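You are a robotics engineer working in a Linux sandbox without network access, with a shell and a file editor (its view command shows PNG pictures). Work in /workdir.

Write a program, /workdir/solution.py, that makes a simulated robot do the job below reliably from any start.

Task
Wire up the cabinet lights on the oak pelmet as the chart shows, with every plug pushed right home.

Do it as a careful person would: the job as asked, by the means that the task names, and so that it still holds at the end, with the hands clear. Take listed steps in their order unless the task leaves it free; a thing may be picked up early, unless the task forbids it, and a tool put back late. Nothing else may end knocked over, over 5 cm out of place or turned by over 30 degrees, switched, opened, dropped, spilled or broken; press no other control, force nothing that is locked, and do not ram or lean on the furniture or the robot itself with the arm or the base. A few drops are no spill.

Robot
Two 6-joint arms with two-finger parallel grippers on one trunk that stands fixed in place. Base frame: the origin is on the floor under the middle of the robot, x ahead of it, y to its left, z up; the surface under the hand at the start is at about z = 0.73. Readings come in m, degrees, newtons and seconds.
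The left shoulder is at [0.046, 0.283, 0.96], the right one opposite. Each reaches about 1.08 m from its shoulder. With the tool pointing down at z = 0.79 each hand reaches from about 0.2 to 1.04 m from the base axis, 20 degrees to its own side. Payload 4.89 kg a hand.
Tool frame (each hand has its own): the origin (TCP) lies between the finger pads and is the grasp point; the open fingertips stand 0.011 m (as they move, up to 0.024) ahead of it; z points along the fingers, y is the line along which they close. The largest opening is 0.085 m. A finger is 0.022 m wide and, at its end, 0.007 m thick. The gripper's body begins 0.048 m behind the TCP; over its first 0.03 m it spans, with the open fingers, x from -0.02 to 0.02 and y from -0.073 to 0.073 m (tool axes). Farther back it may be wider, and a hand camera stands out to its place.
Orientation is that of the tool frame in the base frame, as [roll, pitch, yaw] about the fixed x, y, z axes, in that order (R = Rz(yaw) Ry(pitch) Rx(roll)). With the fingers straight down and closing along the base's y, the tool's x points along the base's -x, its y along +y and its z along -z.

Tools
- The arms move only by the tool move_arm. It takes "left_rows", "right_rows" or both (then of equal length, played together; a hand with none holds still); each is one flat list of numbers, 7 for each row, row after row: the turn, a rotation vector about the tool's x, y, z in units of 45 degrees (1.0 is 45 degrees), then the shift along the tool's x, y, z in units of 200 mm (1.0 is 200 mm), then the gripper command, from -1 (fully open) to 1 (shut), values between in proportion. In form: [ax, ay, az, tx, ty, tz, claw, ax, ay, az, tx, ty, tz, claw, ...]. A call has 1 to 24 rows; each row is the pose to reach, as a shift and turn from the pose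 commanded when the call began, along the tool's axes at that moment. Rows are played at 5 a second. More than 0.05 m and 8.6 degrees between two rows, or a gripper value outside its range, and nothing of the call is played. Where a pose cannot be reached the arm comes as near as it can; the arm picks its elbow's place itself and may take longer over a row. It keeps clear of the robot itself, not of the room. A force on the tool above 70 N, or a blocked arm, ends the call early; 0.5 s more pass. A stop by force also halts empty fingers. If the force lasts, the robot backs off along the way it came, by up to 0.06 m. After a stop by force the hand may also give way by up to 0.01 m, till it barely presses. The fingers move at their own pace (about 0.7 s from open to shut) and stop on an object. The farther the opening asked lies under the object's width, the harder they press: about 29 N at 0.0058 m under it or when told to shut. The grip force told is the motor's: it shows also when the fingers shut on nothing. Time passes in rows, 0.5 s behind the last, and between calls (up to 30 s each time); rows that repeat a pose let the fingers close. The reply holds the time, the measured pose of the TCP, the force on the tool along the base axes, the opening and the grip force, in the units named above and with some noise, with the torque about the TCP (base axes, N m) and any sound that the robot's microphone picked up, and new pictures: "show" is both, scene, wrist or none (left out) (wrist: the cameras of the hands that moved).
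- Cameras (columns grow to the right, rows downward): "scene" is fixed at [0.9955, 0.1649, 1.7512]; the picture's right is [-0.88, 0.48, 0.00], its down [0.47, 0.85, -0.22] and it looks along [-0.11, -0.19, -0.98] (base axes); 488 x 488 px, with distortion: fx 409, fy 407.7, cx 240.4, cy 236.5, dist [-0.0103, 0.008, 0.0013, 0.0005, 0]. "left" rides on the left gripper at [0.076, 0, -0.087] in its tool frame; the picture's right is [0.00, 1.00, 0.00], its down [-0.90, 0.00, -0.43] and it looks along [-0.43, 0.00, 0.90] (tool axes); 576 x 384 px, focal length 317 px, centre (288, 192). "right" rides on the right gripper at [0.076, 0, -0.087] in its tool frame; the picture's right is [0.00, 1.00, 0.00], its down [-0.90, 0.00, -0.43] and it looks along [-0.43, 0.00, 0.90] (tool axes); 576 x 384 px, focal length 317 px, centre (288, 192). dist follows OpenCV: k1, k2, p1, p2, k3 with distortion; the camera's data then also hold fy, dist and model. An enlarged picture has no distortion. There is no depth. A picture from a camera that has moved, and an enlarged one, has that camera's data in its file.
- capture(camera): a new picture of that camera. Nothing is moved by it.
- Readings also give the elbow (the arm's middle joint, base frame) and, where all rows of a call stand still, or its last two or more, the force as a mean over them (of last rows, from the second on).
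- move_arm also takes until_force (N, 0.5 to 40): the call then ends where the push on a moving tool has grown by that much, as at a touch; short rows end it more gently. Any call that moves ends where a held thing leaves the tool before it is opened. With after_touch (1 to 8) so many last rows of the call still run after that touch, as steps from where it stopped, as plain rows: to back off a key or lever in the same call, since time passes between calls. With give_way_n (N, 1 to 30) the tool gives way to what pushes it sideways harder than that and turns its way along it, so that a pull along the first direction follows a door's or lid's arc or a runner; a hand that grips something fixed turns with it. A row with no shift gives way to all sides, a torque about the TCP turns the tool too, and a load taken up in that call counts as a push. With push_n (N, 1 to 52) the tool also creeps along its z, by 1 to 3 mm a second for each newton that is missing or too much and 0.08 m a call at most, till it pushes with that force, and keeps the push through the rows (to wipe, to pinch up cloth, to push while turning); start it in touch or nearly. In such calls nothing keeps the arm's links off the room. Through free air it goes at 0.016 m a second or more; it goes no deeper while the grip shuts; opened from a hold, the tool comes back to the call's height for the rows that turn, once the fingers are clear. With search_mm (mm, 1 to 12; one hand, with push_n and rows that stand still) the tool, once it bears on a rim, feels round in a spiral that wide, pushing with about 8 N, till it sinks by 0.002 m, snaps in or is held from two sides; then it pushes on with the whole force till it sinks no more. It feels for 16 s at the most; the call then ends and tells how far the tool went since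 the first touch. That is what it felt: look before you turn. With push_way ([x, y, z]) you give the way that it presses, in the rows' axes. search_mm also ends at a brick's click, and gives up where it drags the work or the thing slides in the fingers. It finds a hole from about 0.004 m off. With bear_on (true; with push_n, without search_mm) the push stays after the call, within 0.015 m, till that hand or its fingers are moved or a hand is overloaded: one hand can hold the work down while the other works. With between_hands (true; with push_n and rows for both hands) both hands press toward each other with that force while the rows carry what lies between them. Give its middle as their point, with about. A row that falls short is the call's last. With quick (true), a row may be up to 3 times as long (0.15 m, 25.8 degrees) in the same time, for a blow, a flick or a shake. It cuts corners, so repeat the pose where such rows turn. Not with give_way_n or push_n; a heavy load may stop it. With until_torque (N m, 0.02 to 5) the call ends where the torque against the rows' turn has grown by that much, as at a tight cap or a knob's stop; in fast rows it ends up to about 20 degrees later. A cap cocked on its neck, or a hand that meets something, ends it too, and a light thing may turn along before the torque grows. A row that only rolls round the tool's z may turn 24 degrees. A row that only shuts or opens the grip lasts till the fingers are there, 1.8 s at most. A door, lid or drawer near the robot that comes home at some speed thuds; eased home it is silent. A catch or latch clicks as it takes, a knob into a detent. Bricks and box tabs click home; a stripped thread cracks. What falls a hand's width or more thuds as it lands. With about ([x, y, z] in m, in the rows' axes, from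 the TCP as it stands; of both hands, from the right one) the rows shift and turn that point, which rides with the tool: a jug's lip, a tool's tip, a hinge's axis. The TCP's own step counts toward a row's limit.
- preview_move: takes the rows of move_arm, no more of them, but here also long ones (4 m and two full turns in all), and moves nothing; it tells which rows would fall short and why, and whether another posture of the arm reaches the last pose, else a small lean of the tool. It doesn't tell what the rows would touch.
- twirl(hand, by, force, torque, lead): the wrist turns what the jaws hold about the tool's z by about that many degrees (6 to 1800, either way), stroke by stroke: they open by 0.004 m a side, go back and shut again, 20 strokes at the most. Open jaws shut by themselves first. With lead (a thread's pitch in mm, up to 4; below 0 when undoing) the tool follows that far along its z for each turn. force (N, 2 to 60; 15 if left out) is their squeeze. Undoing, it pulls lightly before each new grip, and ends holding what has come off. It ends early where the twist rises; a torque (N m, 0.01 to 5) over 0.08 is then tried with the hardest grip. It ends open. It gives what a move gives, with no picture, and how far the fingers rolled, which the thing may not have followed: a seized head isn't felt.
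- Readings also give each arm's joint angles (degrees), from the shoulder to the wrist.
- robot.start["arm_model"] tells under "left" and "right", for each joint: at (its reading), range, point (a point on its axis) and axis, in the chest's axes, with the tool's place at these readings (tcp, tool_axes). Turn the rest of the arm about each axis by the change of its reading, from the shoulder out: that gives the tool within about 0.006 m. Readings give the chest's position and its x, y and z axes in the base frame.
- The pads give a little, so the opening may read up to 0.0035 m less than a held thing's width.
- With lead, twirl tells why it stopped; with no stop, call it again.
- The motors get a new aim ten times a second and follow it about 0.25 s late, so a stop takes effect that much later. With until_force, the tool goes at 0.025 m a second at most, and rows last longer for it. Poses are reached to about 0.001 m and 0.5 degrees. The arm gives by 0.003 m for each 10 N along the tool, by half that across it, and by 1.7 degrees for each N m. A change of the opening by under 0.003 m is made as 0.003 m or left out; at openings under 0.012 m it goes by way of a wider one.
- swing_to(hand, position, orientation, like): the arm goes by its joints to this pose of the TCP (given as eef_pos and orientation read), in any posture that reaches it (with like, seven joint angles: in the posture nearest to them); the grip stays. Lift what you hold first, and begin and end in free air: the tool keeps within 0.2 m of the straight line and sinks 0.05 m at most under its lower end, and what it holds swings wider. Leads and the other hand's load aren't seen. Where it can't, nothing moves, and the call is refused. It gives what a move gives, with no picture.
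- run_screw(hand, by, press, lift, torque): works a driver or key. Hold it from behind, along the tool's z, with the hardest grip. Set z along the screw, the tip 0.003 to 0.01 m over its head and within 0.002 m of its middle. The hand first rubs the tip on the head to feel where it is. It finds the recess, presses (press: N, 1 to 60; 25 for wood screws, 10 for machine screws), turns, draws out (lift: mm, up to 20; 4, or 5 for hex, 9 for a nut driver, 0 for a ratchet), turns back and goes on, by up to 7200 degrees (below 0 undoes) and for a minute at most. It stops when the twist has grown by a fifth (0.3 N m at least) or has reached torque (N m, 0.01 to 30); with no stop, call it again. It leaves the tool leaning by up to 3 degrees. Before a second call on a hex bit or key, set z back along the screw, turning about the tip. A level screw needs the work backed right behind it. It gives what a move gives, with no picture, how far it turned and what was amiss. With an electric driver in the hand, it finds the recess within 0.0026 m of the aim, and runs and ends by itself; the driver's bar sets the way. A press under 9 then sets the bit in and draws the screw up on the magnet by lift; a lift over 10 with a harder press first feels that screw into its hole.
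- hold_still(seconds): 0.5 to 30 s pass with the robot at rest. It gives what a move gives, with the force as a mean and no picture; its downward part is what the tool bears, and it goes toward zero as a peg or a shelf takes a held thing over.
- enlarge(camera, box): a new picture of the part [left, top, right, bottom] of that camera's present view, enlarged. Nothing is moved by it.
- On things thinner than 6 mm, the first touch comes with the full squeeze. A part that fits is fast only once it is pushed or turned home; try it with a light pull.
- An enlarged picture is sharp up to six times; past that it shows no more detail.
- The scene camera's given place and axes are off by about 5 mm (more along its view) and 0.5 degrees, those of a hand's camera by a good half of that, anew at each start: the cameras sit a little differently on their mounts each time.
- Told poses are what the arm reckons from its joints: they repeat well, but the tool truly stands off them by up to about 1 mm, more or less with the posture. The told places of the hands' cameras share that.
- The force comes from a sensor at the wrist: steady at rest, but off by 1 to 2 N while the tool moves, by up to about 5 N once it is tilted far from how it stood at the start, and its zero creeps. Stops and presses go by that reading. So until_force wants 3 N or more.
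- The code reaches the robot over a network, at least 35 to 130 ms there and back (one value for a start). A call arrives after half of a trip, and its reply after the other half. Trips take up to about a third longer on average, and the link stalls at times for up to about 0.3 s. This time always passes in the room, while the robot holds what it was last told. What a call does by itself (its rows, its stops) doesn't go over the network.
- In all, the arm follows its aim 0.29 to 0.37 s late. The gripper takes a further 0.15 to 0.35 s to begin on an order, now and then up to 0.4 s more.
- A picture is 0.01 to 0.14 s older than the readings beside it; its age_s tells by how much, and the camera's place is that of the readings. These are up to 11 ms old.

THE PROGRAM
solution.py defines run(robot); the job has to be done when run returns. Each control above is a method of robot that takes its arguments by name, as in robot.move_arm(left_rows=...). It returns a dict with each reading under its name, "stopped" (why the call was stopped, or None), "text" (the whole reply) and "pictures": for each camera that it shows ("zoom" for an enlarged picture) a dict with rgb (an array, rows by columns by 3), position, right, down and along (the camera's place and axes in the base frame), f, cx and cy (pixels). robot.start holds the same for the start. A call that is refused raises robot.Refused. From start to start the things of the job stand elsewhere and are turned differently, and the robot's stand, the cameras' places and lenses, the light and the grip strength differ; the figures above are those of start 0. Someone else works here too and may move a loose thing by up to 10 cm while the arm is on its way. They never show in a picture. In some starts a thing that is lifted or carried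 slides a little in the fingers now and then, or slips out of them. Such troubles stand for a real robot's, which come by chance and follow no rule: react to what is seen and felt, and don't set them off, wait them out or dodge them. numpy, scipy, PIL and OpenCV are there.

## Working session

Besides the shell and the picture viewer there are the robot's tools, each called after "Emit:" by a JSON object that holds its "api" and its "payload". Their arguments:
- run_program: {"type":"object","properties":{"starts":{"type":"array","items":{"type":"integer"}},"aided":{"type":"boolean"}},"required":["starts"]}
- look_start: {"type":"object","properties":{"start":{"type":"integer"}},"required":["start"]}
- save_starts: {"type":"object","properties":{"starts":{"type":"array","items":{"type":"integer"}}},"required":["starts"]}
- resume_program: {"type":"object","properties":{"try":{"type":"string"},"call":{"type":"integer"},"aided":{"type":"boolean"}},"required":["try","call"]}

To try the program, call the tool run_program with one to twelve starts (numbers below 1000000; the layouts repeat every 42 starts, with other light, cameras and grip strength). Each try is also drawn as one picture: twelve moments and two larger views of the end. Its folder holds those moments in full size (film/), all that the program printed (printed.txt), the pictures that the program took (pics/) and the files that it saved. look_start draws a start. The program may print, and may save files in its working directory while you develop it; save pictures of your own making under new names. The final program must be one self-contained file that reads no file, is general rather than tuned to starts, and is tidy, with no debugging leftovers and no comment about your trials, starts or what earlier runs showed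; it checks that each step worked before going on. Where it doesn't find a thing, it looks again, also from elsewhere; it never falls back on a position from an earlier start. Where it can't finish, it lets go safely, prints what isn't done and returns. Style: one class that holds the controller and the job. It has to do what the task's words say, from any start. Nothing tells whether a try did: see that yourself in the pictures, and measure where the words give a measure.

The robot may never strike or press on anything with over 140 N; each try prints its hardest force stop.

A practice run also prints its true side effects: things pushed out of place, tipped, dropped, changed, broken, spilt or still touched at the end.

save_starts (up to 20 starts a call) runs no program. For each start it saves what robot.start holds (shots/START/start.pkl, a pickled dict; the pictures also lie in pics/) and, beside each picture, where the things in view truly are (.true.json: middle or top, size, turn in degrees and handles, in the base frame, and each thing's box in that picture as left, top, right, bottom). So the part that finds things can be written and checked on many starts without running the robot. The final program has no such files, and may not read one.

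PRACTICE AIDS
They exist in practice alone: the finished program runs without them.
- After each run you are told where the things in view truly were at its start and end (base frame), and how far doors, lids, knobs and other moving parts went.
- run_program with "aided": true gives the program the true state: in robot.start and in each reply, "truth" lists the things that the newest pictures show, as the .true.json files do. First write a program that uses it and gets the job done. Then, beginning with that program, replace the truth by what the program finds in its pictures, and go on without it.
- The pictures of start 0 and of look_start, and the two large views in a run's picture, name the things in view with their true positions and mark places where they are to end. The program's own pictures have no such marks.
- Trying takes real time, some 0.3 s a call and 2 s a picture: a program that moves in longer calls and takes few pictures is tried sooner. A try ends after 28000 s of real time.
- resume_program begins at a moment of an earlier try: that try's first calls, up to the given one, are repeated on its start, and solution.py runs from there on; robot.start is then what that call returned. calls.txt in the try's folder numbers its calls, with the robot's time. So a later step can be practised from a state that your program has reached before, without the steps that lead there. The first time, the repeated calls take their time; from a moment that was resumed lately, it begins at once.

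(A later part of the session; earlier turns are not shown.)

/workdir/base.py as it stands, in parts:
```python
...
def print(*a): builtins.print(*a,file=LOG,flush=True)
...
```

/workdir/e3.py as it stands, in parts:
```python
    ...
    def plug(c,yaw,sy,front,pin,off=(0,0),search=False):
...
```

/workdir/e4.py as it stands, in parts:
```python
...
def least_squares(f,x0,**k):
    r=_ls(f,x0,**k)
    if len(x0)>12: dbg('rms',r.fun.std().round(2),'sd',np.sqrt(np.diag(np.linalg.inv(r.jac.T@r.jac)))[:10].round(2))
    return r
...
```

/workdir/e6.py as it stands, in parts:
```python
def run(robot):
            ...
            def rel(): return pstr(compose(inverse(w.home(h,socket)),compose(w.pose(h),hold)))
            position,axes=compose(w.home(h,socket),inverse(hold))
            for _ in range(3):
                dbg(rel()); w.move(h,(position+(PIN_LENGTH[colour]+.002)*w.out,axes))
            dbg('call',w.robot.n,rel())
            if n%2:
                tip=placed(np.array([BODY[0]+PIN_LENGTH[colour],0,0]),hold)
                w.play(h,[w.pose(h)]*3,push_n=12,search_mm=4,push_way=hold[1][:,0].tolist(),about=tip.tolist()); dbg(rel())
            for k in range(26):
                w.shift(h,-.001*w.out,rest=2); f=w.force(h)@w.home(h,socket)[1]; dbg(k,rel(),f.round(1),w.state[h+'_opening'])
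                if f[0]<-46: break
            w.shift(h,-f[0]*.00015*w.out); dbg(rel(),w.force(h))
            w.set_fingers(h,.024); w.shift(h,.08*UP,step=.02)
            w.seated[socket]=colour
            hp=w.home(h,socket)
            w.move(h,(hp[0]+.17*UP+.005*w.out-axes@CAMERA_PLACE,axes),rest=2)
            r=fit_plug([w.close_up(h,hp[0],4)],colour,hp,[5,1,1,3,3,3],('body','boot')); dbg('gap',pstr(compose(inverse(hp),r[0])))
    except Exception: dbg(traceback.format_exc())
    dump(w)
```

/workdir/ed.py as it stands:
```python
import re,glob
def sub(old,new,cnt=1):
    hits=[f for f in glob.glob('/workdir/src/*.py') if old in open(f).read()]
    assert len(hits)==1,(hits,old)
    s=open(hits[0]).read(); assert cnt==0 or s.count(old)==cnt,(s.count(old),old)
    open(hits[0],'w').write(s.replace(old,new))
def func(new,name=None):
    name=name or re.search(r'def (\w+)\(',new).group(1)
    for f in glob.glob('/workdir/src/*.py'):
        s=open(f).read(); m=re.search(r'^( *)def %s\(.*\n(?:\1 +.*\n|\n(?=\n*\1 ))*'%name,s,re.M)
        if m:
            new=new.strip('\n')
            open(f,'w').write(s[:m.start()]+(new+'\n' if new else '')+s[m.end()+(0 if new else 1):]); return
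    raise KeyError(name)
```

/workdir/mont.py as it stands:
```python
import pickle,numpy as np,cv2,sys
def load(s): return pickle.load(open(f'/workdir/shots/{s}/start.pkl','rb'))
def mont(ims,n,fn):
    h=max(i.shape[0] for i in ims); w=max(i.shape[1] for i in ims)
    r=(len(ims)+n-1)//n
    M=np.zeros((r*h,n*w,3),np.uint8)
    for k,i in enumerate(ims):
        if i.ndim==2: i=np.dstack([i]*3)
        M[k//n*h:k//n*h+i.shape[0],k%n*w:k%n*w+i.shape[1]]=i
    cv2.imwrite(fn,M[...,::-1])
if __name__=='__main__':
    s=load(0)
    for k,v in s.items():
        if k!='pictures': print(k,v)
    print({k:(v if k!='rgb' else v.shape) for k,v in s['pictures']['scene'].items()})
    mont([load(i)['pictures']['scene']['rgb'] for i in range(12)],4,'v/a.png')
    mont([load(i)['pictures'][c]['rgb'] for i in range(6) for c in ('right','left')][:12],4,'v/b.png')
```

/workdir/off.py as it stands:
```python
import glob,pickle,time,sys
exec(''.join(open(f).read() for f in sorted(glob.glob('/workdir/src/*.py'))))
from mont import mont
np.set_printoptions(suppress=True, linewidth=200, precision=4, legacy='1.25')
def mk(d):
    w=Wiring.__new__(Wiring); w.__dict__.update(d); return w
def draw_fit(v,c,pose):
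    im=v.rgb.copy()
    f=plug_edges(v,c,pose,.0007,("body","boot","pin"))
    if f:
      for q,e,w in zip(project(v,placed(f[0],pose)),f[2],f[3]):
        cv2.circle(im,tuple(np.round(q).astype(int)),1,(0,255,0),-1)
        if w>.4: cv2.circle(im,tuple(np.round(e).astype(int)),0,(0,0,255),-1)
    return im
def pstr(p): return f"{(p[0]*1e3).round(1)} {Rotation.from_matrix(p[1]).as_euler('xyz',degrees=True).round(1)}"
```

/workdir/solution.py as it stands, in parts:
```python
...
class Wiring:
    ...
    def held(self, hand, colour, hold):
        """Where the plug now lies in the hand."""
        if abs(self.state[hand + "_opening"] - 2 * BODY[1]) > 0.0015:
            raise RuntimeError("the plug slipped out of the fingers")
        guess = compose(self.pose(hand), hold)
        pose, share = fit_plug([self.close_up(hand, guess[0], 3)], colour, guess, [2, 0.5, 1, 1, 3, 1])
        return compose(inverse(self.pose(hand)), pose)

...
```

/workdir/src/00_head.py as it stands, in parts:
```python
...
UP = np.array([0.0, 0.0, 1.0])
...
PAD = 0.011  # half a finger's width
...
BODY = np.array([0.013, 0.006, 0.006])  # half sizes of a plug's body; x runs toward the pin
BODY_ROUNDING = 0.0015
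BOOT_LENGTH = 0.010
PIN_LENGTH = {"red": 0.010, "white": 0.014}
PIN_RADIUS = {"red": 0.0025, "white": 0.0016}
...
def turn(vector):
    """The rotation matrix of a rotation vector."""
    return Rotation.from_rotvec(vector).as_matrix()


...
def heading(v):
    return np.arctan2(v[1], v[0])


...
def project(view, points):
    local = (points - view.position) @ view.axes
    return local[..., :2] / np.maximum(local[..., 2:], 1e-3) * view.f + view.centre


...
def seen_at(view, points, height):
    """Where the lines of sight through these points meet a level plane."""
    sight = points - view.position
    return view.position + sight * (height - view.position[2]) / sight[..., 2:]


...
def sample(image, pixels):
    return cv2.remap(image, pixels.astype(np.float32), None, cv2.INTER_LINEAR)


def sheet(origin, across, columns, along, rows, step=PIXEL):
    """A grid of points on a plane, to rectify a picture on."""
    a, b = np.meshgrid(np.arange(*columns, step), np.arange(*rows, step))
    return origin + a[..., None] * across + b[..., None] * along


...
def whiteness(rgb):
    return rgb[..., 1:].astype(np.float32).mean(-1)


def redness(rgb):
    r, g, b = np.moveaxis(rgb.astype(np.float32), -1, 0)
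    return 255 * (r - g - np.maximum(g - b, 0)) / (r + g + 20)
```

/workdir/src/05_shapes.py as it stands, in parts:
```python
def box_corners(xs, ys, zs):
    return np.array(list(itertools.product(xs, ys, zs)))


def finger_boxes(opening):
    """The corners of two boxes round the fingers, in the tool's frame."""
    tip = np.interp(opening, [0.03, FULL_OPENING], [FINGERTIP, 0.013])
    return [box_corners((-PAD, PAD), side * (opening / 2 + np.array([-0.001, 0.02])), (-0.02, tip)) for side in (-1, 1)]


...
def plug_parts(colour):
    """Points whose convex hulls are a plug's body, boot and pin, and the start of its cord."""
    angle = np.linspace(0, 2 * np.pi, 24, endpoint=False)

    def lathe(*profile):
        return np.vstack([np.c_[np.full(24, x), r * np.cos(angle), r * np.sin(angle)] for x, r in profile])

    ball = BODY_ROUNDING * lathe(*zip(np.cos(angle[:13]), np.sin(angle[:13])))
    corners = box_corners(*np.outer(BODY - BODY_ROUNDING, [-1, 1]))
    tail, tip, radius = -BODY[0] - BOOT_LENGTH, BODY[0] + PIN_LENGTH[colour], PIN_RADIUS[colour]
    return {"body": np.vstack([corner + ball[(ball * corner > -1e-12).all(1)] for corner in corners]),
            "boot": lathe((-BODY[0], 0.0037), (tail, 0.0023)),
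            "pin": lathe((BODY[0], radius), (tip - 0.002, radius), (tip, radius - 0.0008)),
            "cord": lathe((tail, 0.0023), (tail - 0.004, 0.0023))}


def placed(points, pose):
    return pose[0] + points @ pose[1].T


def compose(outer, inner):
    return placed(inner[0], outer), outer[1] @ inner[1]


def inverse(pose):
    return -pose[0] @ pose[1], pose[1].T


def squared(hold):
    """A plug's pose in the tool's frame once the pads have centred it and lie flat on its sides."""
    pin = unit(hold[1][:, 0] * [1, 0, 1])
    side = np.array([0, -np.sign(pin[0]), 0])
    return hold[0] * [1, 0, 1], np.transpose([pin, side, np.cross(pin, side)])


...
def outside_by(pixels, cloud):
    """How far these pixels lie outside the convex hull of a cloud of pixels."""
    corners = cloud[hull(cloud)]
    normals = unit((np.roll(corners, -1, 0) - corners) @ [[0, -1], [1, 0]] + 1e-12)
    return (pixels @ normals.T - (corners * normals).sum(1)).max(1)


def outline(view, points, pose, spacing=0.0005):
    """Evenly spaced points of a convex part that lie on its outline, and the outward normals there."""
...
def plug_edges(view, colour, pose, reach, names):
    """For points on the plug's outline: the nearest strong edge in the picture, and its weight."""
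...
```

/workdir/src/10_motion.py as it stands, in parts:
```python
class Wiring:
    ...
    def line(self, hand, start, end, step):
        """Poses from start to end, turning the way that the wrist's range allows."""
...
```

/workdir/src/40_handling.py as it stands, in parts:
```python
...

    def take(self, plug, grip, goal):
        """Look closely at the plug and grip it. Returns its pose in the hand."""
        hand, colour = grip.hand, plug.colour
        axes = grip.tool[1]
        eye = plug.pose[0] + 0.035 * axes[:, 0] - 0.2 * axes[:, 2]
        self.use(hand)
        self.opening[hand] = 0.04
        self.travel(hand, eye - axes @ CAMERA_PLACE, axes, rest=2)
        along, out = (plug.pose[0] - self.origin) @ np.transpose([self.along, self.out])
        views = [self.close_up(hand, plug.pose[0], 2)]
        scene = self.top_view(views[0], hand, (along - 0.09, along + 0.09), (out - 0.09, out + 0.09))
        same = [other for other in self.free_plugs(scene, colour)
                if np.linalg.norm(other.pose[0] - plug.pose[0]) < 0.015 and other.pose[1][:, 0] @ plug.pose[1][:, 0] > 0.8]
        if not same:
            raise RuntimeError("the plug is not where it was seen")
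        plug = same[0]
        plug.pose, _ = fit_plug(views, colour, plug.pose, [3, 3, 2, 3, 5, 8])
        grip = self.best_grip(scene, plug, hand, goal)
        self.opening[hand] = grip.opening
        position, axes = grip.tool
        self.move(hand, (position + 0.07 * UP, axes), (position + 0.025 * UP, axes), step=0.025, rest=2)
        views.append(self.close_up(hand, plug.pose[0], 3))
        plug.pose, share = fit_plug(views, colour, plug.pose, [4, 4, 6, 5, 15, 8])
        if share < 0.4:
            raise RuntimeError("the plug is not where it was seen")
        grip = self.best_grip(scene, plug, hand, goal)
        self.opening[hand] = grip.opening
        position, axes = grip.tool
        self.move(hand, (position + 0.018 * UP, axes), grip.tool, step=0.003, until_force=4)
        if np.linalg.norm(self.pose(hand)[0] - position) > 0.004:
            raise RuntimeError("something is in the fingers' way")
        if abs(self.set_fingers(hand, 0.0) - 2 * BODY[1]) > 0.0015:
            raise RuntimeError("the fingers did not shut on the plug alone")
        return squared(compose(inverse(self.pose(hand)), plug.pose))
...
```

Emit:
{"api": "run_program", "payload": {"starts": [3,17]}}

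```text
start 3: the program ran to its end; ended at 140 s after 140 calls; force stops 1, the hardest at 70 N; side effects: none; picture: runs/010_start3/film.png
truly, at the start (base frame, m): red supply lead middle [0.624, -0.463, 0.733]; red supply plug middle [0.674, -0.382, 0.736], turned 81.0 degrees; red supply plug middle [0.635, -0.368, 0.736], turned -104.0 degrees; red supply lead middle [0.629, -0.286, 0.733]; red supply plug middle [0.634, -0.19, 0.736], turned 110.0 degrees; red supply plug middle [0.593, -0.197, 0.736], turned 84.0 degrees; white lamp lead middle [0.73, -0.095, 0.732]; white lamp plug middle [0.808, 0.015, 0.736], turned 73.0 degrees; white lamp plug middle [0.77, 0.034, 0.736], turned 63.0 degrees; white lamp lead middle [0.813, 0.236, 0.732]; white lamp plug middle [0.759, 0.113, 0.736], turned 63.0 degrees; white lamp plug middle [0.724, 0.136, 0.736], turned 59.0 degrees; white lamp lead middle [0.67, 0.132, 0.732]; white lamp plug middle [0.697, 0.0, 0.736], turned 99.0 degrees; white lamp plug middle [0.655, -0.002, 0.736], turned 94.0 degrees; oak oil bottle middle [0.737, -0.623, 0.783], turned 90.0 degrees
truly, at the end (base frame, m): red supply lead middle [0.624, -0.463, 0.733]; red supply plug middle [0.674, -0.382, 0.736], turned 81.0 degrees; red supply plug middle [0.635, -0.368, 0.736], turned -18.0 degrees; red supply lead middle [0.651, -0.279, 0.733]; red supply plug middle [0.589, -0.242, 0.737], turned 179.0 degrees; red supply plug middle [0.594, -0.198, 0.736], turned -66.0 degrees; white lamp lead middle [0.73, -0.095, 0.732]; white lamp plug middle [0.808, 0.015, 0.736], turned 73.0 degrees; white lamp plug middle [0.77, 0.034, 0.736], turned 63.0 degrees; white lamp lead middle [0.813, 0.236, 0.732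]; white lamp plug middle [0.759, 0.113, 0.736], turned 63.0 degrees; white lamp plug middle [0.724, 0.136, 0.736], turned 59.0 degrees; white lamp lead middle [0.67, 0.132, 0.732]; white lamp plug middle [0.697, 0.0, 0.736], turned 99.0 degrees; white lamp plug middle [0.655, -0.002, 0.736], turned 94.0 degrees; wiring chart middle [0.318, -0.035, 0.863], turned 89.0 degrees

start 17: the program ran to its end; ended at 313 s after 258 calls; force stops 0; side effects: none; picture: runs/010_start17/film.png
truly, at the start (base frame, m): red supply lead middle [0.513, 0.378, 0.733]; red supply plug middle [0.551, 0.291, 0.736], turned -46.0 degrees; red supply plug middle [0.585, 0.316, 0.736], turned -67.0 degrees; red supply lead middle [0.704, 0.212, 0.733]; red supply plug middle [0.659, 0.132, 0.736], turned -103.0 degrees; red supply plug middle [0.697, 0.114, 0.736], turned 111.0 degrees; white lamp lead middle [0.469, 0.115, 0.732]; white lamp plug middle [0.5, -0.016, 0.736], turned -59.0 degrees; white lamp plug middle [0.539, 0.0, 0.736], turned -69.0 degrees; white lamp lead middle [0.542, -0.329, 0.732]; white lamp plug middle [0.55, -0.195, 0.736], turned -97.0 degrees; white lamp plug middle [0.591, -0.204, 0.736], turned -101.0 degrees; white lamp lead middle [0.63, -0.092, 0.732]; white lamp plug middle [0.643, 0.042, 0.736], turned -99.0 degrees; white lamp plug middle [0.684, 0.032, 0.736], turned -103.0 degrees; oak oil bottle middle [0.563, 0.573, 0.783], turned -90.0 degrees
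truly, at the end (base frame, m): red supply lead middle [0.627, 0.227, 0.74]; red supply plug middle [0.715, 0.196, 0.755], turned 178.0 degrees; red supply plug middle [0.72, 0.26, 0.759], turned 120.0 degrees; red supply lead middle [0.704, 0.212, 0.733]; red supply plug middle [0.659, 0.132, 0.736], turned -103.0 degrees; red supply plug middle [0.697, 0.114, 0.736], turned 111.0 degrees; white lamp lead middle [0.469, 0.115, 0.732]; white lamp plug middle [0.5, -0.016, 0.736], turned -59.0 degrees; white lamp plug middle [0.539, 0.0, 0.736], turned -69.0 degrees; white lamp lead middle [0.682, -0.107, 0.735]; white lamp plug middle [0.669, -0.049, 0.739], turned -10.0 degrees; white lamp plug middle [0.578, -0.203, 0.736], turned 58.0 degrees; white lamp lead middle [0.627, -0.091, 0.732]; white lamp plug middle [0.643, 0.042, 0.736], turned -113.0 degrees; white lamp plug middle [0.684, 0.032, 0.736], turned 63.0 degrees; oak oil bottle middle [0.563, 0.573, 0.783], turned -90.0 degrees
```

```bash
cd /workdir; cut -c1-220 runs/010_start3/out.txt
```

```text
[ 0.5654 -0.0842  0.7304] [-0.0029  1.     -0.    ] [[ 0.5653 -0.3103  0.7605]
 [ 0.5653 -0.1481  0.7607]
 [ 0.5654 -0.0158  0.7609]
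 [ 0.5643  0.2111  0.7599]]
 plug [ 592.6 -199.4  736.4] [  0.   0. 100.] None 1 13 58.0
 plug [ 634.4 -192.8  736.4] [  0.   0. 100.] None 0 12 58.0
 plug [ 674.8 -382.8  736.4] [ 0.  0. 70.] None 3 10 59.0
 plug [ 634.9 -369.   736.4] [ 0.  0. 70.] None 2 10 59.0
take 7.647032735170781 [ 634.4 -192.8  736.4] [  0.   0. 100.] right [ 635.5 -198.7  755.8] [180.   0. 100.] 76.5
  fit 1 1 [ 635.  -191.1  738.3] [ 0.3  4.9 99.4] 0.49 | tool [ 42.5   1.8 111.4] [-179.7   -4.8    0.4]
  fit 2 2 [ 634.2 -189.3  744.1] [ 4.7  1.1 98.7] 0.74 | tool [ 9.3 -0.5 37.9] [-175.4    3.9    0.6]
hold [ 5.8 -0.  19. ] [180.   0.   0.]
  fit 3 1 [ 634.2 -189.3  743.7] [ 0.2 -0.5 98.4] 0.66 | tool [ 5.8 -0.1 19.4] [-179.9    1.6    0.4]
  fit 4 1 [ 623.5 -247.9  784.7] [  -0.    -1.1 -179.2] 0.68 | tool [ 5.9  0.4 19.5] [-179.9    1.3   -0.7]
[-12.8   0.3  -0.1] [-0.1  0.2 -0.1]
[-11.5  -0.5   0.2] [-0.3 -0.3  0.4]
[-12.4   0.1  -0. ] [ 0.4 -0.  -0.1]
call 111 [-12.4  -0.1  -0.1] [-0.1  0.2 -0.1]
0 [-11.6  -0.4  -0.2] [-0.1  0.2 -0.1] [-0.6  0.6 -0.4] 0.0122
1 [-10.3   0.   -0.1] [-0.1  0.2 -0.1] [-0.9  0.1  0.1] 0.0122
2 [-9.3 -0.2 -0.2] [-0.1  0.2 -0.1] [-0.9  0.7  0.1] 0.0122
3 [-9.2  0.1  0. ] [-0.1  0.4 -0.2] [-4.3 -0.1 -0.4] 0.0122
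4 [-9.2  0.1  0.1] [-0.1  0.7 -0.2] [-7.4 -0.8 -1.3] 0.0122
5 [-9.2  0.1  0.2] [-0.1  0.9 -0.2] [-10.1  -0.3  -1.6] 0.0122
6 [-9.1  0.1  0.3] [ 0.   1.1 -0.1] [-12.3   0.9  -2.9] 0.0122
7 [-9.1 -0.   0.3] [-0.2  1.2 -0.2] [-13.1  -1.3  -1. ] 0.0122
8 [-9.1  0.   0.4] [-0.1  1.4 -0.2] [-15.3  -1.1  -1.4] 0.0122
9 [-9.   0.   0.5] [-0.1  1.6 -0.2] [-17.7   0.1  -2. ] 0.0122
10 [-8.9 -0.1  1.1] [-0.2  1.8 -0.2] [-19.8  -1.1  -2.3] 0.0122
11 [-7.9  0.1  2.2] [-0.1  1.9 -0.2] [-20.6  -0.3  -1.7] 0.0122
12 [-7.8  0.1  2.2] [-0.1  2.  -0.2] [-22.8  -0.4  -0.1] 0.0122
13 [-7.2 -0.1  2.9] [-0.1  2.1 -0.2] [-23.6   0.5   1.2] 0.0122
14 [-6.3 -0.   3.7] [-0.2  2.1 -0.3] [-23.6  -1.6   1.5] 0.0122
15 [-5.7  0.1  4.2] [-0.2  2.1 -0.3] [-24.8  -1.3   3.7] 0.0122
16 [-4.5  0.2  4.5] [-0.1  2.1 -0.2] [-24.4   0.6   4.7] 0.0122
17 [-3.3  0.1  4.9] [-0.2  2.1 -0.2] [-25.   -1.3   6.3] 0.0122
18 [-3.3  0.1  4.8] [-0.2  2.1 -0.2] [-25.3  -1.    6.1] 0.0122
19 [-1.6  0.3  5.3] [-0.2  2.1 -0.2] [-24.5  -1.1   6.4] 0.0122
20 [0.3 0.4 4.4] [-0.1  1.9 -0.2] [-21.8  -0.7   5.5] 0.0122
21 [1.1 0.2 4.8] [-0.1  2.  -0.2] [-22.8   0.1   6.3] 0.0122
22 [ 3.1 -0.1  4.5] [-0.1  1.8 -0.2] [-19.8  -0.    5.9] 0.0122
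23 [6.4 0.4 2.9] [-0.1  1.4 -0.2] [-13.5   0.2   4.2] 0.0122
24 [6.7 0.3 2.8] [-0.1  1.4 -0.2] [-15.7   0.2   3.4] 0.0122
25 [6.7 0.3 2.9] [ 0.   1.3 -0.2] [-18.4   1.1   5. ] 0.0122
[ 6.7 -0.2  2.5] [-0.   1.1 -0.1] [10.2 -0.8  3. ]
   # 140 139.9 right {} stopped in row 3 (right hand): the force on the tool passed its limit at 70 [0.5766, -0.2483, 0.8005] [-179.9, 0.7, 180.0] [1.9, -0.1, 0.9] 0.0245 {'stops so far': '1, the hardest at 70 N', 'stopp
Traceback (most recent call last):
  File "solution.py", line 996, in run
    w.set_fingers(h,.024); w.shift(h,.08*UP,step=.02)
                           ~~~~~~~^^^^^^^^^^^^^^^^^^^
  File "solution.py", line 373, in shift
    return self.move(hand, (position + by, axes), **options)
           ~~~~~~~~~^^^^^^^^^^^^^^^^^^^^^^^^^^^^^^^^^^^^^^^^
  File "solution.py", line 368, in move
    raise RuntimeError(stopped)
RuntimeError: stopped in row 3 (right hand): the force on the tool passed its limit at 70 N (the readings are from after the stop); the commanded pose is now the measured one
```

```bash
cd /workdir && grep -E "fit|gap|#" runs/010_start17/out.txt | cut -c1-250; cat > a10.py <<'E'
from off import *
ims=[]
for s,ks in ((3,(1,2,3)),(17,(1,2,3))):
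    K,d=pickle.load(open(f'runs/010_start{s}/log.pkl','rb'))
    for k in ks:
        _,views,c,g,a,kw,r=K[k]
        ims.append(draw_fit(views[-1],c,r[0])[:,100:480])
mont(ims,3,'v/a.png')
E
python a10.py
```

```text
  fit 1 1 [551.2 292.3 737.5] [ -0.3   1.5 -54.4] 0.51 | tool [ 40.8  -0.9 111.7] [179.6  -1.7 179.3]
  fit 2 2 [549.4 293.6 742.2] [  0.7   5.6 -53.7] 0.68 | tool [-3.9 -0.5 39.6] [-179.3   -4.2  179.3]
  fit 3 1 [550.  294.2 742.4] [ -0.3   4.9 -53.8] 0.83 | tool [-5.6  0.5 18.5] [ 179.9    0.9 -179.9]
  fit 4 1 [676.3 198.5 786. ] [-0.1 -0.5 -0.4] 0.85 | tool [-5.6  0.5 18.4] [-180.     0.6 -179.5]
  fit 5 1 [720.4 197.7 761. ] [-1.4  0.3 -2.4] 0.35 | tool [71.8 -0.5 83.3] [ 178.7   -0.2 -177. ]
gap [-1.4 -0.7  0.1] [-1.4  0.3 -2.6]
  fit 7 1 [618.1 319.  739.1] [-1.3  1.8 59.7] 0.55 | tool [ 43.2  -1.6 110.2] [ 178.7   -1.6 -179.8]
  fit 8 2 [616.9 316.3 743.2] [ 0.3  6.1 59.5] 0.59 | tool [-3.7 -0.2 39.7] [-179.7   -4.7 -179.6]
  fit 9 1 [617.7 315.8 743.3] [-0.1  5.9 58.8] 0.58 | tool [-5.2 -0.2 19.5] [ 180.     0.4 -179.4]
  fit 10 1 [676.3 260.2 786. ] [-0.1 -0.9  0.1] 0.88 | tool [-5.3  0.  19.3] [ 180.     0.9 -179.9]
   # 163 176.1 left {'push_n': 12, 'search_mm': 4} stopped in row 3 (left hand): it sank and bears again, or is held from two  [0.7063, 0.2638, 0.7821] [-174.9, 1.9, 178.0] [-0.1, -1.8, -0.1] 0.0124 {'the left tool went since the first touch': [0.003
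  fit 11 1 [719.7 260.4 761.9] [-0.2  1.1 -2. ] 0.54 | tool [72.1  0.2 81.6] [ 179.6   -1.1 -178. ]
gap [-1.9  0.1  0.8] [-0.2  1.1 -2.1]
  fit 13 1 [ 550.7 -195.3  741.6] [ 1.   1.4 77.9] 0.83 | tool [ 40.2  -1.5 107.8] [-178.9   -1.7   -2.9]
  fit 14 2 [ 550.6 -195.3  741.1] [ 1.3  0.4 77.7] 0.79 | tool [ 6.4  0.5 44.6] [-178.8    1.1    0.2]
  fit 15 1 [ 551.8 -194.1  740.3] [ 0.1  0.8 78. ] 0.81 | tool [ 7.6  0.6 19.6] [-179.9   -0.3   -0.1]
  fit 16 1 [678.5 -34.  784.5] [ 0.2 -1.  -0.1] 0.78 | tool [ 7.4  0.3 19.7] [-179.7    1.     0. ]
  fit 17 1 [720.8 -33.6 760.1] [0.1 0.  0.1] 0.02 | tool [80.7  0.5 83. ] [179.9   0.2   0.1]
gap [-1.2 -0.2  0. ] [ 0.1  0.  -0. ]
```

View /workdir/v/a.png

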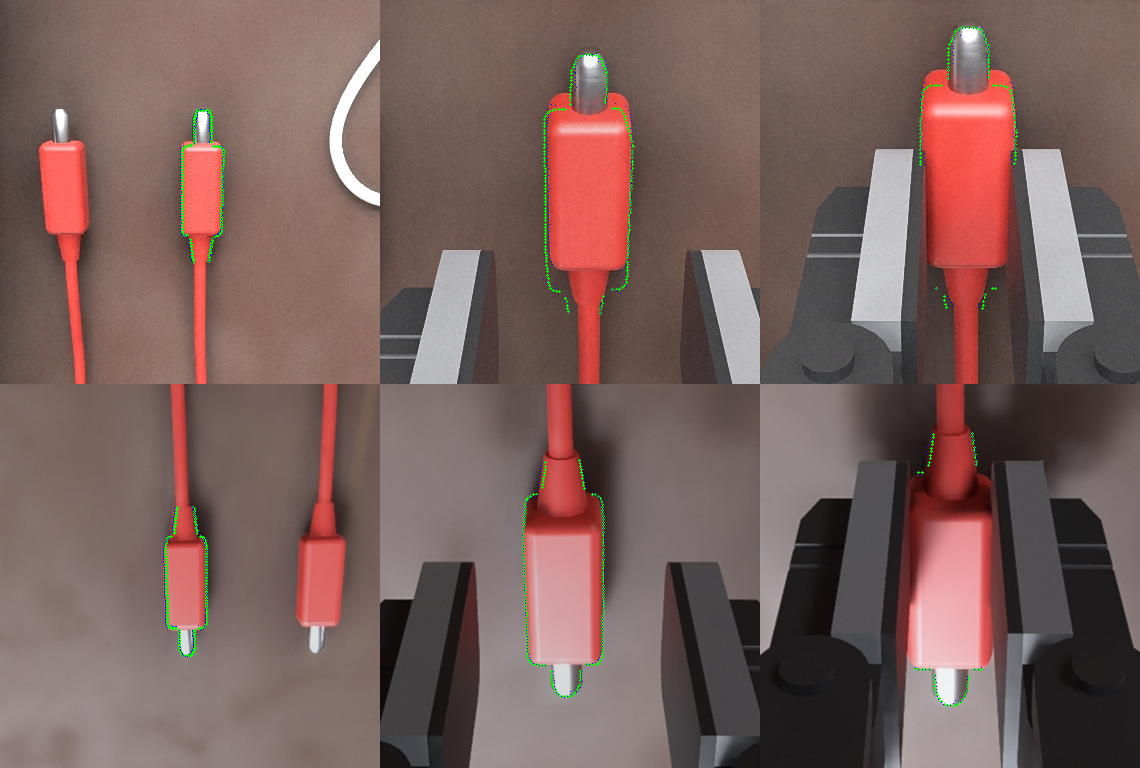

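```bash
cd /workdir && python - <<'E'
import json,glob
f=glob.glob('shots/3/pics/*scene*.true.json')[0]
for t in json.load(open(f)) if isinstance(json.load(open(f)),list) else list(json.load(open(f)).values())[0]:
    if 'plug' in str(t): print(t)
E
cat > a11.py <<'E'
from off import *
ims=[]
for s,ks in ((3,(2,)),(17,(2,14))):
    K,d=pickle.load(open(f'runs/010_start{s}/log.pkl','rb'))
    for k in ks:
        _,views,c,g,a,kw,r=K[k]
        yaw=heading(r[0][1][:,0]); A=turn(yaw*UP)
        for v in views:
            o=r[0][0].copy(); o[2]=d['table']+.006
            grid=sheet(o,A[:,0],(-.03,.034),A[:,1],(-.01,.01),.0001)
            im=sample(v.rgb,project(v,grid))
            for x in range(0,640,50): cv2.line(im,(x,0),(x,12 if x!=300 else 25),(0,255,0))
            ims.append(im); print((v.position-o)@A)
mont(ims,2,'v/a.png')
E
python a11.py
```

```text
[0.0318 0.0036 0.2018]
[0.0774 0.002  0.1279]
[-0.0348  0.0015  0.2012]
[-0.0776  0.0008  0.1361]
[ 0.0333 -0.0024  0.202 ]
[0.0716 0.001  0.1362]Traceback (most recent call last):
  File "<stdin>", line 3, in <module>
TypeError: 'float' object is not iterable
```

View /workdir/v/a.png

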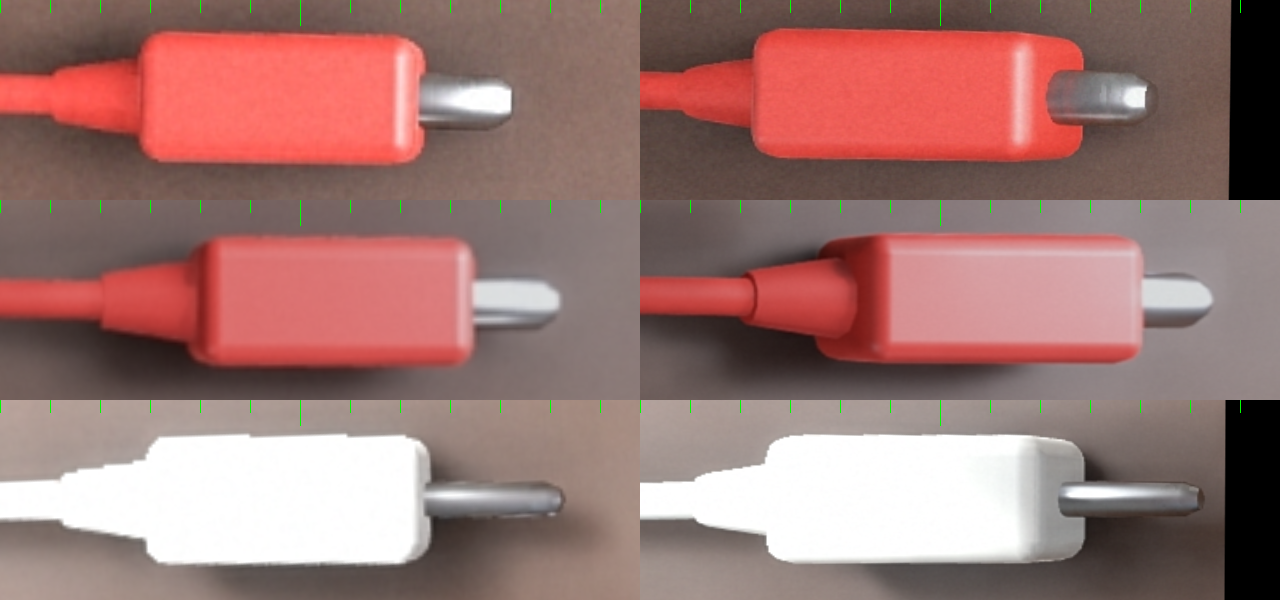

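```bash
cd /workdir && grep -o '"name": "[a-z]* [a-z]* plug"[^}]*' <(tr -d '\n' < $(ls shots/3/pics/*scene*.true.json) | tr -s ' ') | cut -c1-200 | head -8
cat > a11.py <<'E'
from off import *
import off
D=[]
for s,ks in ((3,(2,)),(17,(2,8,14))):
    K,d=pickle.load(open(f'runs/010_start{s}/log.pkl','rb'))
    for k in ks: D.append((K[k][1],K[k][2],K[k-1][3],d['table']))
angle = np.linspace(0, 2 * np.pi, 24, endpoint=False)
def lathe(*profile): return np.vstack([np.c_[np.full(24, x), r * np.cos(angle), r * np.sin(angle)] for x, r in profile])
def parts(p):
    p=p/1000; B=np.array([p[0],p[1],p[2]]); ball=p[3]*lathe(*zip(np.cos(angle[:13]), np.sin(angle[:13])))
    corners = box_corners(*np.outer(B - p[3], [-1, 1]))
    return {"body": np.vstack([corner + ball[(ball * corner > -1e-12).all(1)] for corner in corners]),
      "boot":lathe((-B[0],p[4]),(-.023,p[5])),"pin":lathe((B[0],p[7]),(p[6]-.002,p[7]),(p[6],p[7]-p[8])),"cord":lathe((-.023,.0023),(-.027,.0023))}
ims=[]
for views,c,g,tb in D:
    p0=np.array([13,6.25,6.25,1.5,3.9,2.5,13+1e3*PIN_LENGTH[c],1e3*PIN_RADIUS[c],.8]); x=np.r_[p0,np.zeros(6)]
    def pose(x): return compose(g,(x[9:12]/1e3,turn(np.radians(x[12:]))))
    for near in (.003,.002,.002,.001,.001,.0007,.0007):
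        off.plug_parts=lambda c:parts(x[:9])
        E=[(v,n,plug_edges(v,c,pose(x),near,(n,))) for v in views for n in('body','boot','pin')]
        def res(x):
            P=parts(x[:9])
            return np.r_[np.concatenate([e[3]*np.arctan(outside_by(e[2],project(v,placed(P[n],pose(x))))*np.linalg.norm(e[1],axis=1)/(.4*near)) for v,n,e in E]),(x[:9]-p0)*.3,(x[1]-x[2])*10,x[12]*2,x[13]*.3]
        x=least_squares(res,x,diff_step=None,x_scale=1,jac=lambda x:np.array([(res(x+d)-res(x-d))/.02 for d in np.eye(15)*.01]).T).x
    print(c,x[:9].round(2),pstr(pose(x)),round(tb,4))
    ims+=[draw_fit(v,c,pose(x))[:,190:390] for v in views]
mont(ims,8,'v/a.png')
E
python a11.py
```

```text
"name": "red supply plug", "centre": [0.674, -0.382, 0.736], "size": [0.012, 0.012, 0.046], "yaw": 81.0, "tilt": 90, "foot_top_z": [0.73, 0.742], "box": [91, 266, 109, 272]
"name": "red supply plug", "centre": [0.635, -0.368, 0.736], "size": [0.012, 0.012, 0.046], "yaw": -104.0, "tilt": 90, "foot_top_z": [0.73, 0.742], "box": [91, 250, 109, 256]
"name": "red supply plug", "centre": [0.634, -0.19, 0.736], "size": [0.012, 0.012, 0.046], "yaw": 110.0, "tilt": 90, "foot_top_z": [0.73, 0.742], "box": [158, 222, 174, 232]
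"name": "red supply plug", "centre": [0.593, -0.197, 0.736], "size": [0.012, 0.012, 0.046], "yaw": 84.0, "tilt": 90, "foot_top_z": [0.73, 0.742], "box": [149, 207, 165, 218]
"name": "white lamp plug", "centre": [0.808, 0.015, 0.736], "size": [0.012, 0.012, 0.05], "yaw": 73.0, "tilt": 90, "foot_top_z": [0.73, 0.742], "box": [256, 255, 276, 261]
"name": "white lamp plug", "centre": [0.77, 0.034, 0.736], "size": [0.012, 0.012, 0.05], "yaw": 63.0, "tilt": 90, "foot_top_z": [0.73, 0.742], "box": [257, 239, 277, 245]
"name": "white lamp plug", "centre": [0.759, 0.113, 0.736], "size": [0.012, 0.012, 0.05], "yaw": 63.0, "tilt": 90, "foot_top_z": [0.73, 0.742], "box": [285, 223, 304, 230]
"name": "white lamp plug", "centre": [0.724, 0.136, 0.736], "size": [0.012, 0.012, 0.05], "yaw": 59.0, "tilt": 90, "foot_top_z": [0.73, 0.742], "box": [287, 207, 306, 214]
red [13.82  6.43  6.45  2.5   4.32  2.98 22.55  0.93 -0.44] [ 634.8 -190.8  736.5] [ 0.1 -3.4 99.4] 0.7304
red [13.89  6.43  6.43  3.07  4.5   2.91 22.41  2.18  1.26] [551.2 291.3 737. ] [  0.3  -2.2 -53.8] 0.7303
red [14.05  6.53  6.51  2.94  4.3   2.75 22.93  1.62  0.19] [618.8 319.3 737.1] [-0.1  1.4 59. ] 0.7303
white [13.66  6.28  6.27  2.5   4.11  2.6  26.71 -0.    1.1 ] [ 550.5 -196.3  736.2] [ 0.1 -0.3 77.6] 0.7303
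```

View /workdir/v/a.png

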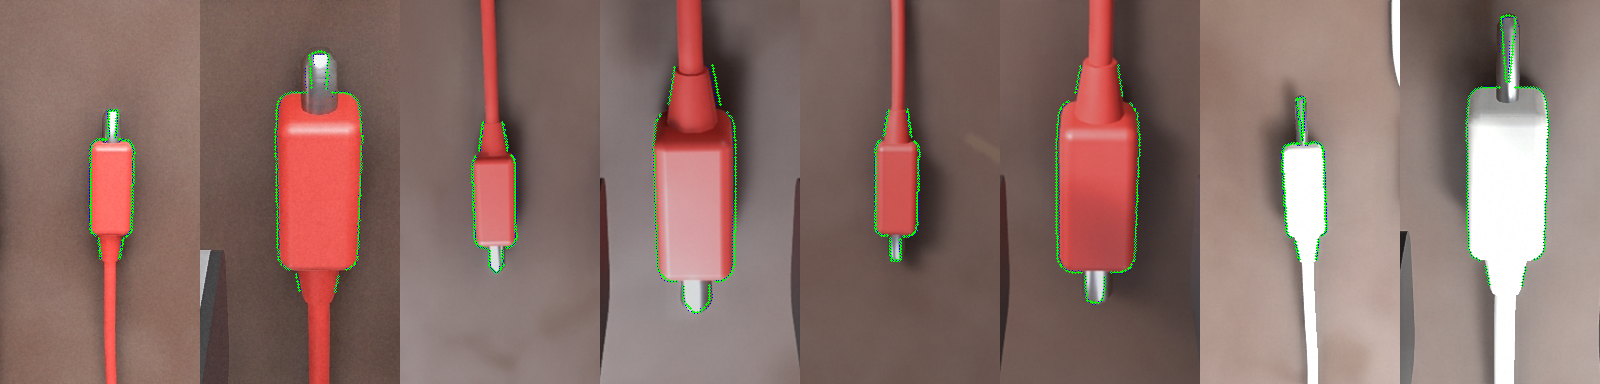

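```bash
cd /workdir && python - <<'E'
from ed import *
sub('BODY_ROUNDING = 0.0015','BODY_ROUNDING = 0.0015\nBLOOM = 0.00035  # a bright plug looks this much wider on each side')
sub('''lathe((-BODY[0], 0.0037), (tail, 0.0023)),''','''lathe((-BODY[0], 0.004), (tail, 0.0023)),''')
func('''
def plug_edges(view, colour, pose, reach):
    """For points on the plug's outline: the nearest strong edge in the picture, and its weight."""
    parts = plug_parts(colour)
    scale = view.f / np.linalg.norm(pose[0] - view.position)
    offsets = np.linspace(-1.5 * reach, 1.5 * reach, 61)
    step = offsets[1] - offsets[0]
    found = []
    for name in ("body", "boot"):
        rim, normals = outline(view, parts[name], pose)
        pixels = project(view, placed(rim, pose))
        keep = ((pixels > 4) & (pixels < np.array(view.rgb.shape[1::-1]) - 5)).all(1)
        for other in set(parts) - {name}:
            keep &= outside_by(pixels, project(view, placed(parts[other], pose))) > 0.0007 * scale
        behind = placed(rim, compose(inverse(view.tool), pose))[:, 0] < PAD + 0.001
        for finger in finger_boxes(view.opening):
            keep &= ~behind | (outside_by(pixels, project(view, placed(finger, view.tool))) > 0.0003 * scale)
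        if not keep.any():
            continue
        rim, normals, pixels = rim[keep], normals[keep], pixels[keep] + normals[keep] * BLOOM * scale
        rgb = sample(view.rgb.astype(np.float32), pixels[:, None] + normals[:, None] * offsets[:, None] * scale)
        tone = redness(rgb) if colour == "red" else 24 * np.sqrt(whiteness(rgb))
        slope = -ndimage.gaussian_filter1d(tone, max(0.00012, 0.7 / scale) / step, order=1)
        summit = slope * (slope == ndimage.maximum_filter1d(slope, 5))
        best = (summit * np.exp(-0.5 * (offsets / reach) ** 2)).argmax(1)
        weight = np.clip(slope[np.arange(len(best)), best] / step / 40000, 0, 1)
        found.append((rim, normals / scale, pixels + normals * offsets[best, None] * scale, weight))
    return [np.concatenate(column) for column in zip(*found)]
''')
func('''
def fit_plug(views, colour, guess, freedom, reach=0.002):
    """Fit a plug's outline to pictures. freedom: how far it may shift (mm) and turn (degrees) on its
    own axes. Returns its pose, and how much of its sides or of its ends (the lesser) lies on clear edges."""
    units = np.multiply(freedom, [0.001] * 3 + [np.pi / 180] * 3)

    def pose(x):
        return compose(guess, (x[:3] * units[:3], turn(x[3:6] * units[3:])))

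    def errors(x):
        return np.concatenate([((project(view, placed(rim, pose(x))) - edge) * normals).sum(1) + BLOOM * (1 + swell)
                               for (view, (rim, normals, edge, _)), swell in zip(edges, x[6:])])

    x = np.zeros(6 + len(views))
    for near in (reach, 0.7 * reach, 0.001, 0.0007):
        edges = [(view, found) for view in views if (found := plug_edges(view, colour, pose(x), near))]
        if not edges:
            return guess, 0.0
        rim, _, _, weight = map(np.concatenate, zip(*(found for _, found in edges)))
        x = least_squares(lambda x: np.r_[weight * np.arctan(errors(x) / (0.5 * near)), x], x).x
    clear = (abs(errors(x)) < 0.0005) & (weight > 0.4)
    at_end = abs(abs(rim[:, 0]) - BODY[0]) < 0.0005
    return pose(x), min(clear[part].sum() / (part.sum() + 1) for part in (at_end, ~at_end))
''')
sub('''        plug.pose, share = fit_plug(views, colour, plug.pose, [4, 4, 6, 5, 15, 8])
        if share < 0.4:
            raise RuntimeError("the plug is not where it was seen")
''','''        plug.pose = self.triangulate(views, colour, plug.pose)
''')
sub('''fit_plug(views, colour, plug.pose, [3, 3, 2, 3, 5, 8])''','''fit_plug(views, colour, plug.pose, [3, 3, 0.1, 1, 0.1, 8])''')
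sub('''    def take(self''','''    def triangulate(self, views, colour, flat):
        """The pose of a plug that may rest on a cord or hang, given how it would lie if it were flat."""
        guesses = [(seen_at(views[0], flat[0], flat[0][2] + up), flat[1]) for up in (0, 0.007, 0.015)]
        pose, share = max((fit_plug(views, colour, guess, [4, 4, 6, 8, 15, 8], 0.003) for guess in guesses),
                          key=lambda fit: fit[1])
        if share < 0.4:
            raise RuntimeError("the plug is not where it was seen")
        if pose[0][2] - flat[0][2] < 0.0012 and abs(pose[1][2, 0]) < 0.07:
            pose, _ = fit_plug(views, colour, flat, [3, 3, 0.2, 1, 0.1, 8])
        return pose

    def take(self''')
E
cat > a10.py <<'E'
from off import *
import off
_f=fit_plug
def f(*a):
    r=_f(*a); print('   ',pstr(r[0]),round(r[1],2)); return r
off.fit_plug=f
for s,ks in ((3,(1,)),(17,(1,7,13))):
    K,d=pickle.load(open(f'runs/010_start{s}/log.pkl','rb')); w=mk(d)
    for k in ks:
        t=time.time()
        _,views,c,g,a,kw,r=K[k]
        p,_=f(views,c,g,[3, 3, 0.1, 1, 0.1, 8])
        p=w.triangulate(K[k+1][1],c,p)
        h=squared(compose(inverse(K[k+2][1][0].tool),p)); print('hold',pstr(h),time.time()-t)
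        for j in (2,3):
            v=K[k+j][1][0]; r=_f([v],c,compose(v.tool,h),[2,.5,1,1,1,1]); print('    ',pstr(compose(inverse(v.tool),r[0])),r[1])
E
python a10.py
```

```text
    [ 634.6 -190.6  736.4] [-0.4 -0.  99.5] 0.94
    [ 634.8 -190.6  736.6] [-0.6 -0.6 99.3] 0.97
    [ 634.8 -190.6  736.5] [-0.7 -0.6 99.3] 0.97
    [ 634.8 -190.6  736.6] [-0.6 -0.5 99.3] 0.97
    [ 634.8 -190.6  736.4] [-0.6 -0.  99.3] 0.97
hold [ 4.5  0.  26.7] [180.    1.1   0. ] 0.29744505882263184
     [ 4.3  0.1 26.5] [179.9   1.1   0.1] 0.9333333333333333
     [ 4.   0.3 26.9] [-179.8    1.3    0.2] 0.9333333333333333
    [551.2 291.6 736.3] [  0.1   0.  -53.8] 0.87
    [550.7 291.8 738.4] [ -1.1   4.2 -54.3] 0.9
    [550.7 291.8 738.4] [ -1.    4.  -54.3] 0.9
    [550.7 291.8 738.5] [ -1.    4.3 -54.3] 0.89
hold [-8.4 -0.  22.2] [180.    1.6 180. ] 0.2991511821746826
     [-8.8  0.3 22.5] [ 179.9    1.4 -179.8] 0.9230769230769231
     [-8.8  0.6 22.2] [-179.9    1.6 -179.7] 0.88
    [618.9 319.5 736.3] [ 0.1  0.  59.4] 0.94
    [618.8 319.4 736.9] [ 0.7  0.2 59.5] 0.97
    [618.8 319.4 737. ] [ 0.6  0.  59.5] 0.97
    [618.8 319.4 737. ] [ 0.6 -0.1 59.5] 0.97
    [618.9 319.6 736.4] [ 0.3  0.  59.4] 0.97
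hold [-9.9  0.  25.9] [180.    6.3 180. ] 0.2714982032775879
     [-10.1  -0.2  26. ] [-179.9    6.3 -179.8] 0.9375
     [-10.4   0.1  25.7] [-180.     6.3  179.9] 0.84
    [ 550.6 -196.1  736.3] [ 0.2  0.  77.6] 0.95
    [ 550.5 -196.1  736.3] [ 0.2 -0.8 77.6] 0.98
    [ 550.5 -196.1  736.4] [ 0.2 -0.7 77.6] 0.98
    [ 550.5 -196.1  736.4] [ 0.2 -0.8 77.6] 0.98
    [ 550.6 -196.1  736.4] [ 0.2 -0.  77.6] 0.98
hold [ 5.5 -0.  23.6] [180.    0.5   0. ] 0.19957256317138672
     [ 5.4  0.7 23.9] [179.9   0.7   0. ] 0.9411764705882353
     [ 5.9  0.4 23.5] [179.7   0.6   0.3] 0.6111111111111112
```

```bash
cd /workdir && cat > a11.py <<'E'
from off import *
import off,re
src=open('src/05_shapes.py').read()
base='''        slope = -ndimage.gaussian_filter1d(tone, max(0.00012, 0.7 / scale) / step, order=1)
'''
alts={'ratio':base,
'diff':'        tone = rgb[...,0]-rgb[...,1] if colour=="red" else whiteness(rgb)\n'+base,
'rgb':base+'        slope = np.linalg.norm(ndimage.gaussian_filter1d(rgb, max(0.00012, 0.7 / scale) / step, 1, order=1),axis=2)*np.clip(slope/step/20000,0,1)\n',
'lin':'        rgb=255*(rgb/255)**2.2; tone = rgb[...,0]-rgb[...,1] if colour=="red" else whiteness(rgb)\n'+base}
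for n,a in alts.items():
  exec(src.replace(base,a).replace('    clear = (abs','    off.SW=BLOOM*(1+x[6:])*1e3\n    clear = (abs'),globals()); print(n)
  for s,ks in ((3,(1,)),(17,(1,7,13))):
    K,d=pickle.load(open(f'runs/010_start{s}/log.pkl','rb')); w=mk(d)
    for k in ks:
        _,views,c,g,a,kw,r=K[k]
        p,q=fit_plug(K[k+1][1],c,g,[4, 4, 6, 8, 15, 8], 0.003); print('  ',pstr(p),round(q,2),off.SW.round(2))
E
python a11.py
```

```text
ratio
   [ 634.8 -190.6  736.5] [-0.6 -0.6 99.3] 0.97 [0.56 0.31]
   [550.7 291.8 738.3] [ -1.    3.5 -54.3] 0.88 [0.5  0.18]
   [618.8 319.4 736.9] [ 0.7  0.2 59.5] 0.97 [0.61 0.31]
   [ 550.5 -196.1  736.3] [ 0.2 -0.7 77.6] 0.98 [0.29 0.2 ]
diff
   [ 634.7 -190.6  736.7] [-0.6 -1.3 99.3] 0.97 [0.25 0.21]
   [550.9 291.5 737.7] [ -0.2   2.1 -53.6] 0.97 [0.24 0.17]
   [618.8 319.5 737.1] [ 0.5  1.4 59.4] 0.97 [0.26 0.23]
   [ 550.5 -196.2  736.3] [ 0.2 -0.9 77.6] 0.98 [0.27 0.19]
rgb
   [ 634.7 -190.6  736.6] [-0.8 -0.5 99.3] 0.97 [0.28 0.24]
   [550.9 291.5 737.6] [  0.1   2.  -53.6] 0.97 [0.25 0.17]
   [618.8 319.5 737. ] [ 0.5  1.3 59.4] 0.97 [0.28 0.26]
   [ 550.5 -196.2  736.3] [ 0.3 -0.8 77.6] 0.98 [0.27 0.19]
lin
   [ 634.7 -190.6  736.7] [-0.6 -0.7 99.3] 0.97 [0.16 0.18]
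   [550.8 291.6 737.9] [ -0.8   3.5 -53.7] 0.93 [0.1  0.19]
   [618.9 319.5 737. ] [-1.1  0.7 59.2] 0.97 [0.16 0.18]
   [ 550.6 -196.2  736.3] [ 0.3 -0.8 77.6] 0.98 [0.23 0.16]
```

```bash
cd /workdir && python - <<'E'
from ed import *
sub('BLOOM = 0.00035','BLOOM = 0.00022')
sub('''tone = redness(rgb) if colour == "red" else 24 * np.sqrt(whiteness(rgb))''','''tone = rgb[..., 0] - rgb[..., 1] if colour == "red" else whiteness(rgb)''')
sub('''+ BLOOM * (1 + swell)''','''+ BLOOM * (1 + swell / 4)''')
sub('''< 0.0012 and abs(pose[1][2, 0]) < 0.07''','''< 0.0016 and abs(pose[1][2, 0]) < 0.07''')
sub('''[2, 0.5, 1, 1, 3, 1]''','''[3, 0.5, 3, 1, 2, 1]''')
E
sed -i "s/,('body','boot'))/)/; s/for k in range(26)/for k in range(20)/; s/w.shift(h,-.001\*w.out,rest=2)/w.shift(h,-.0015*w.out,rest=2)/; s/if f\[0\]<-46: break/if f[0]<-44 or (w.pose(h)[0]-position)@w.out<-.003: break/; s/f\[0\]\*.00015/f[0]*.0003/" e6.py
cat src/*.py dev_head.py e6.py > solution.py
```

```text
(no output)
```

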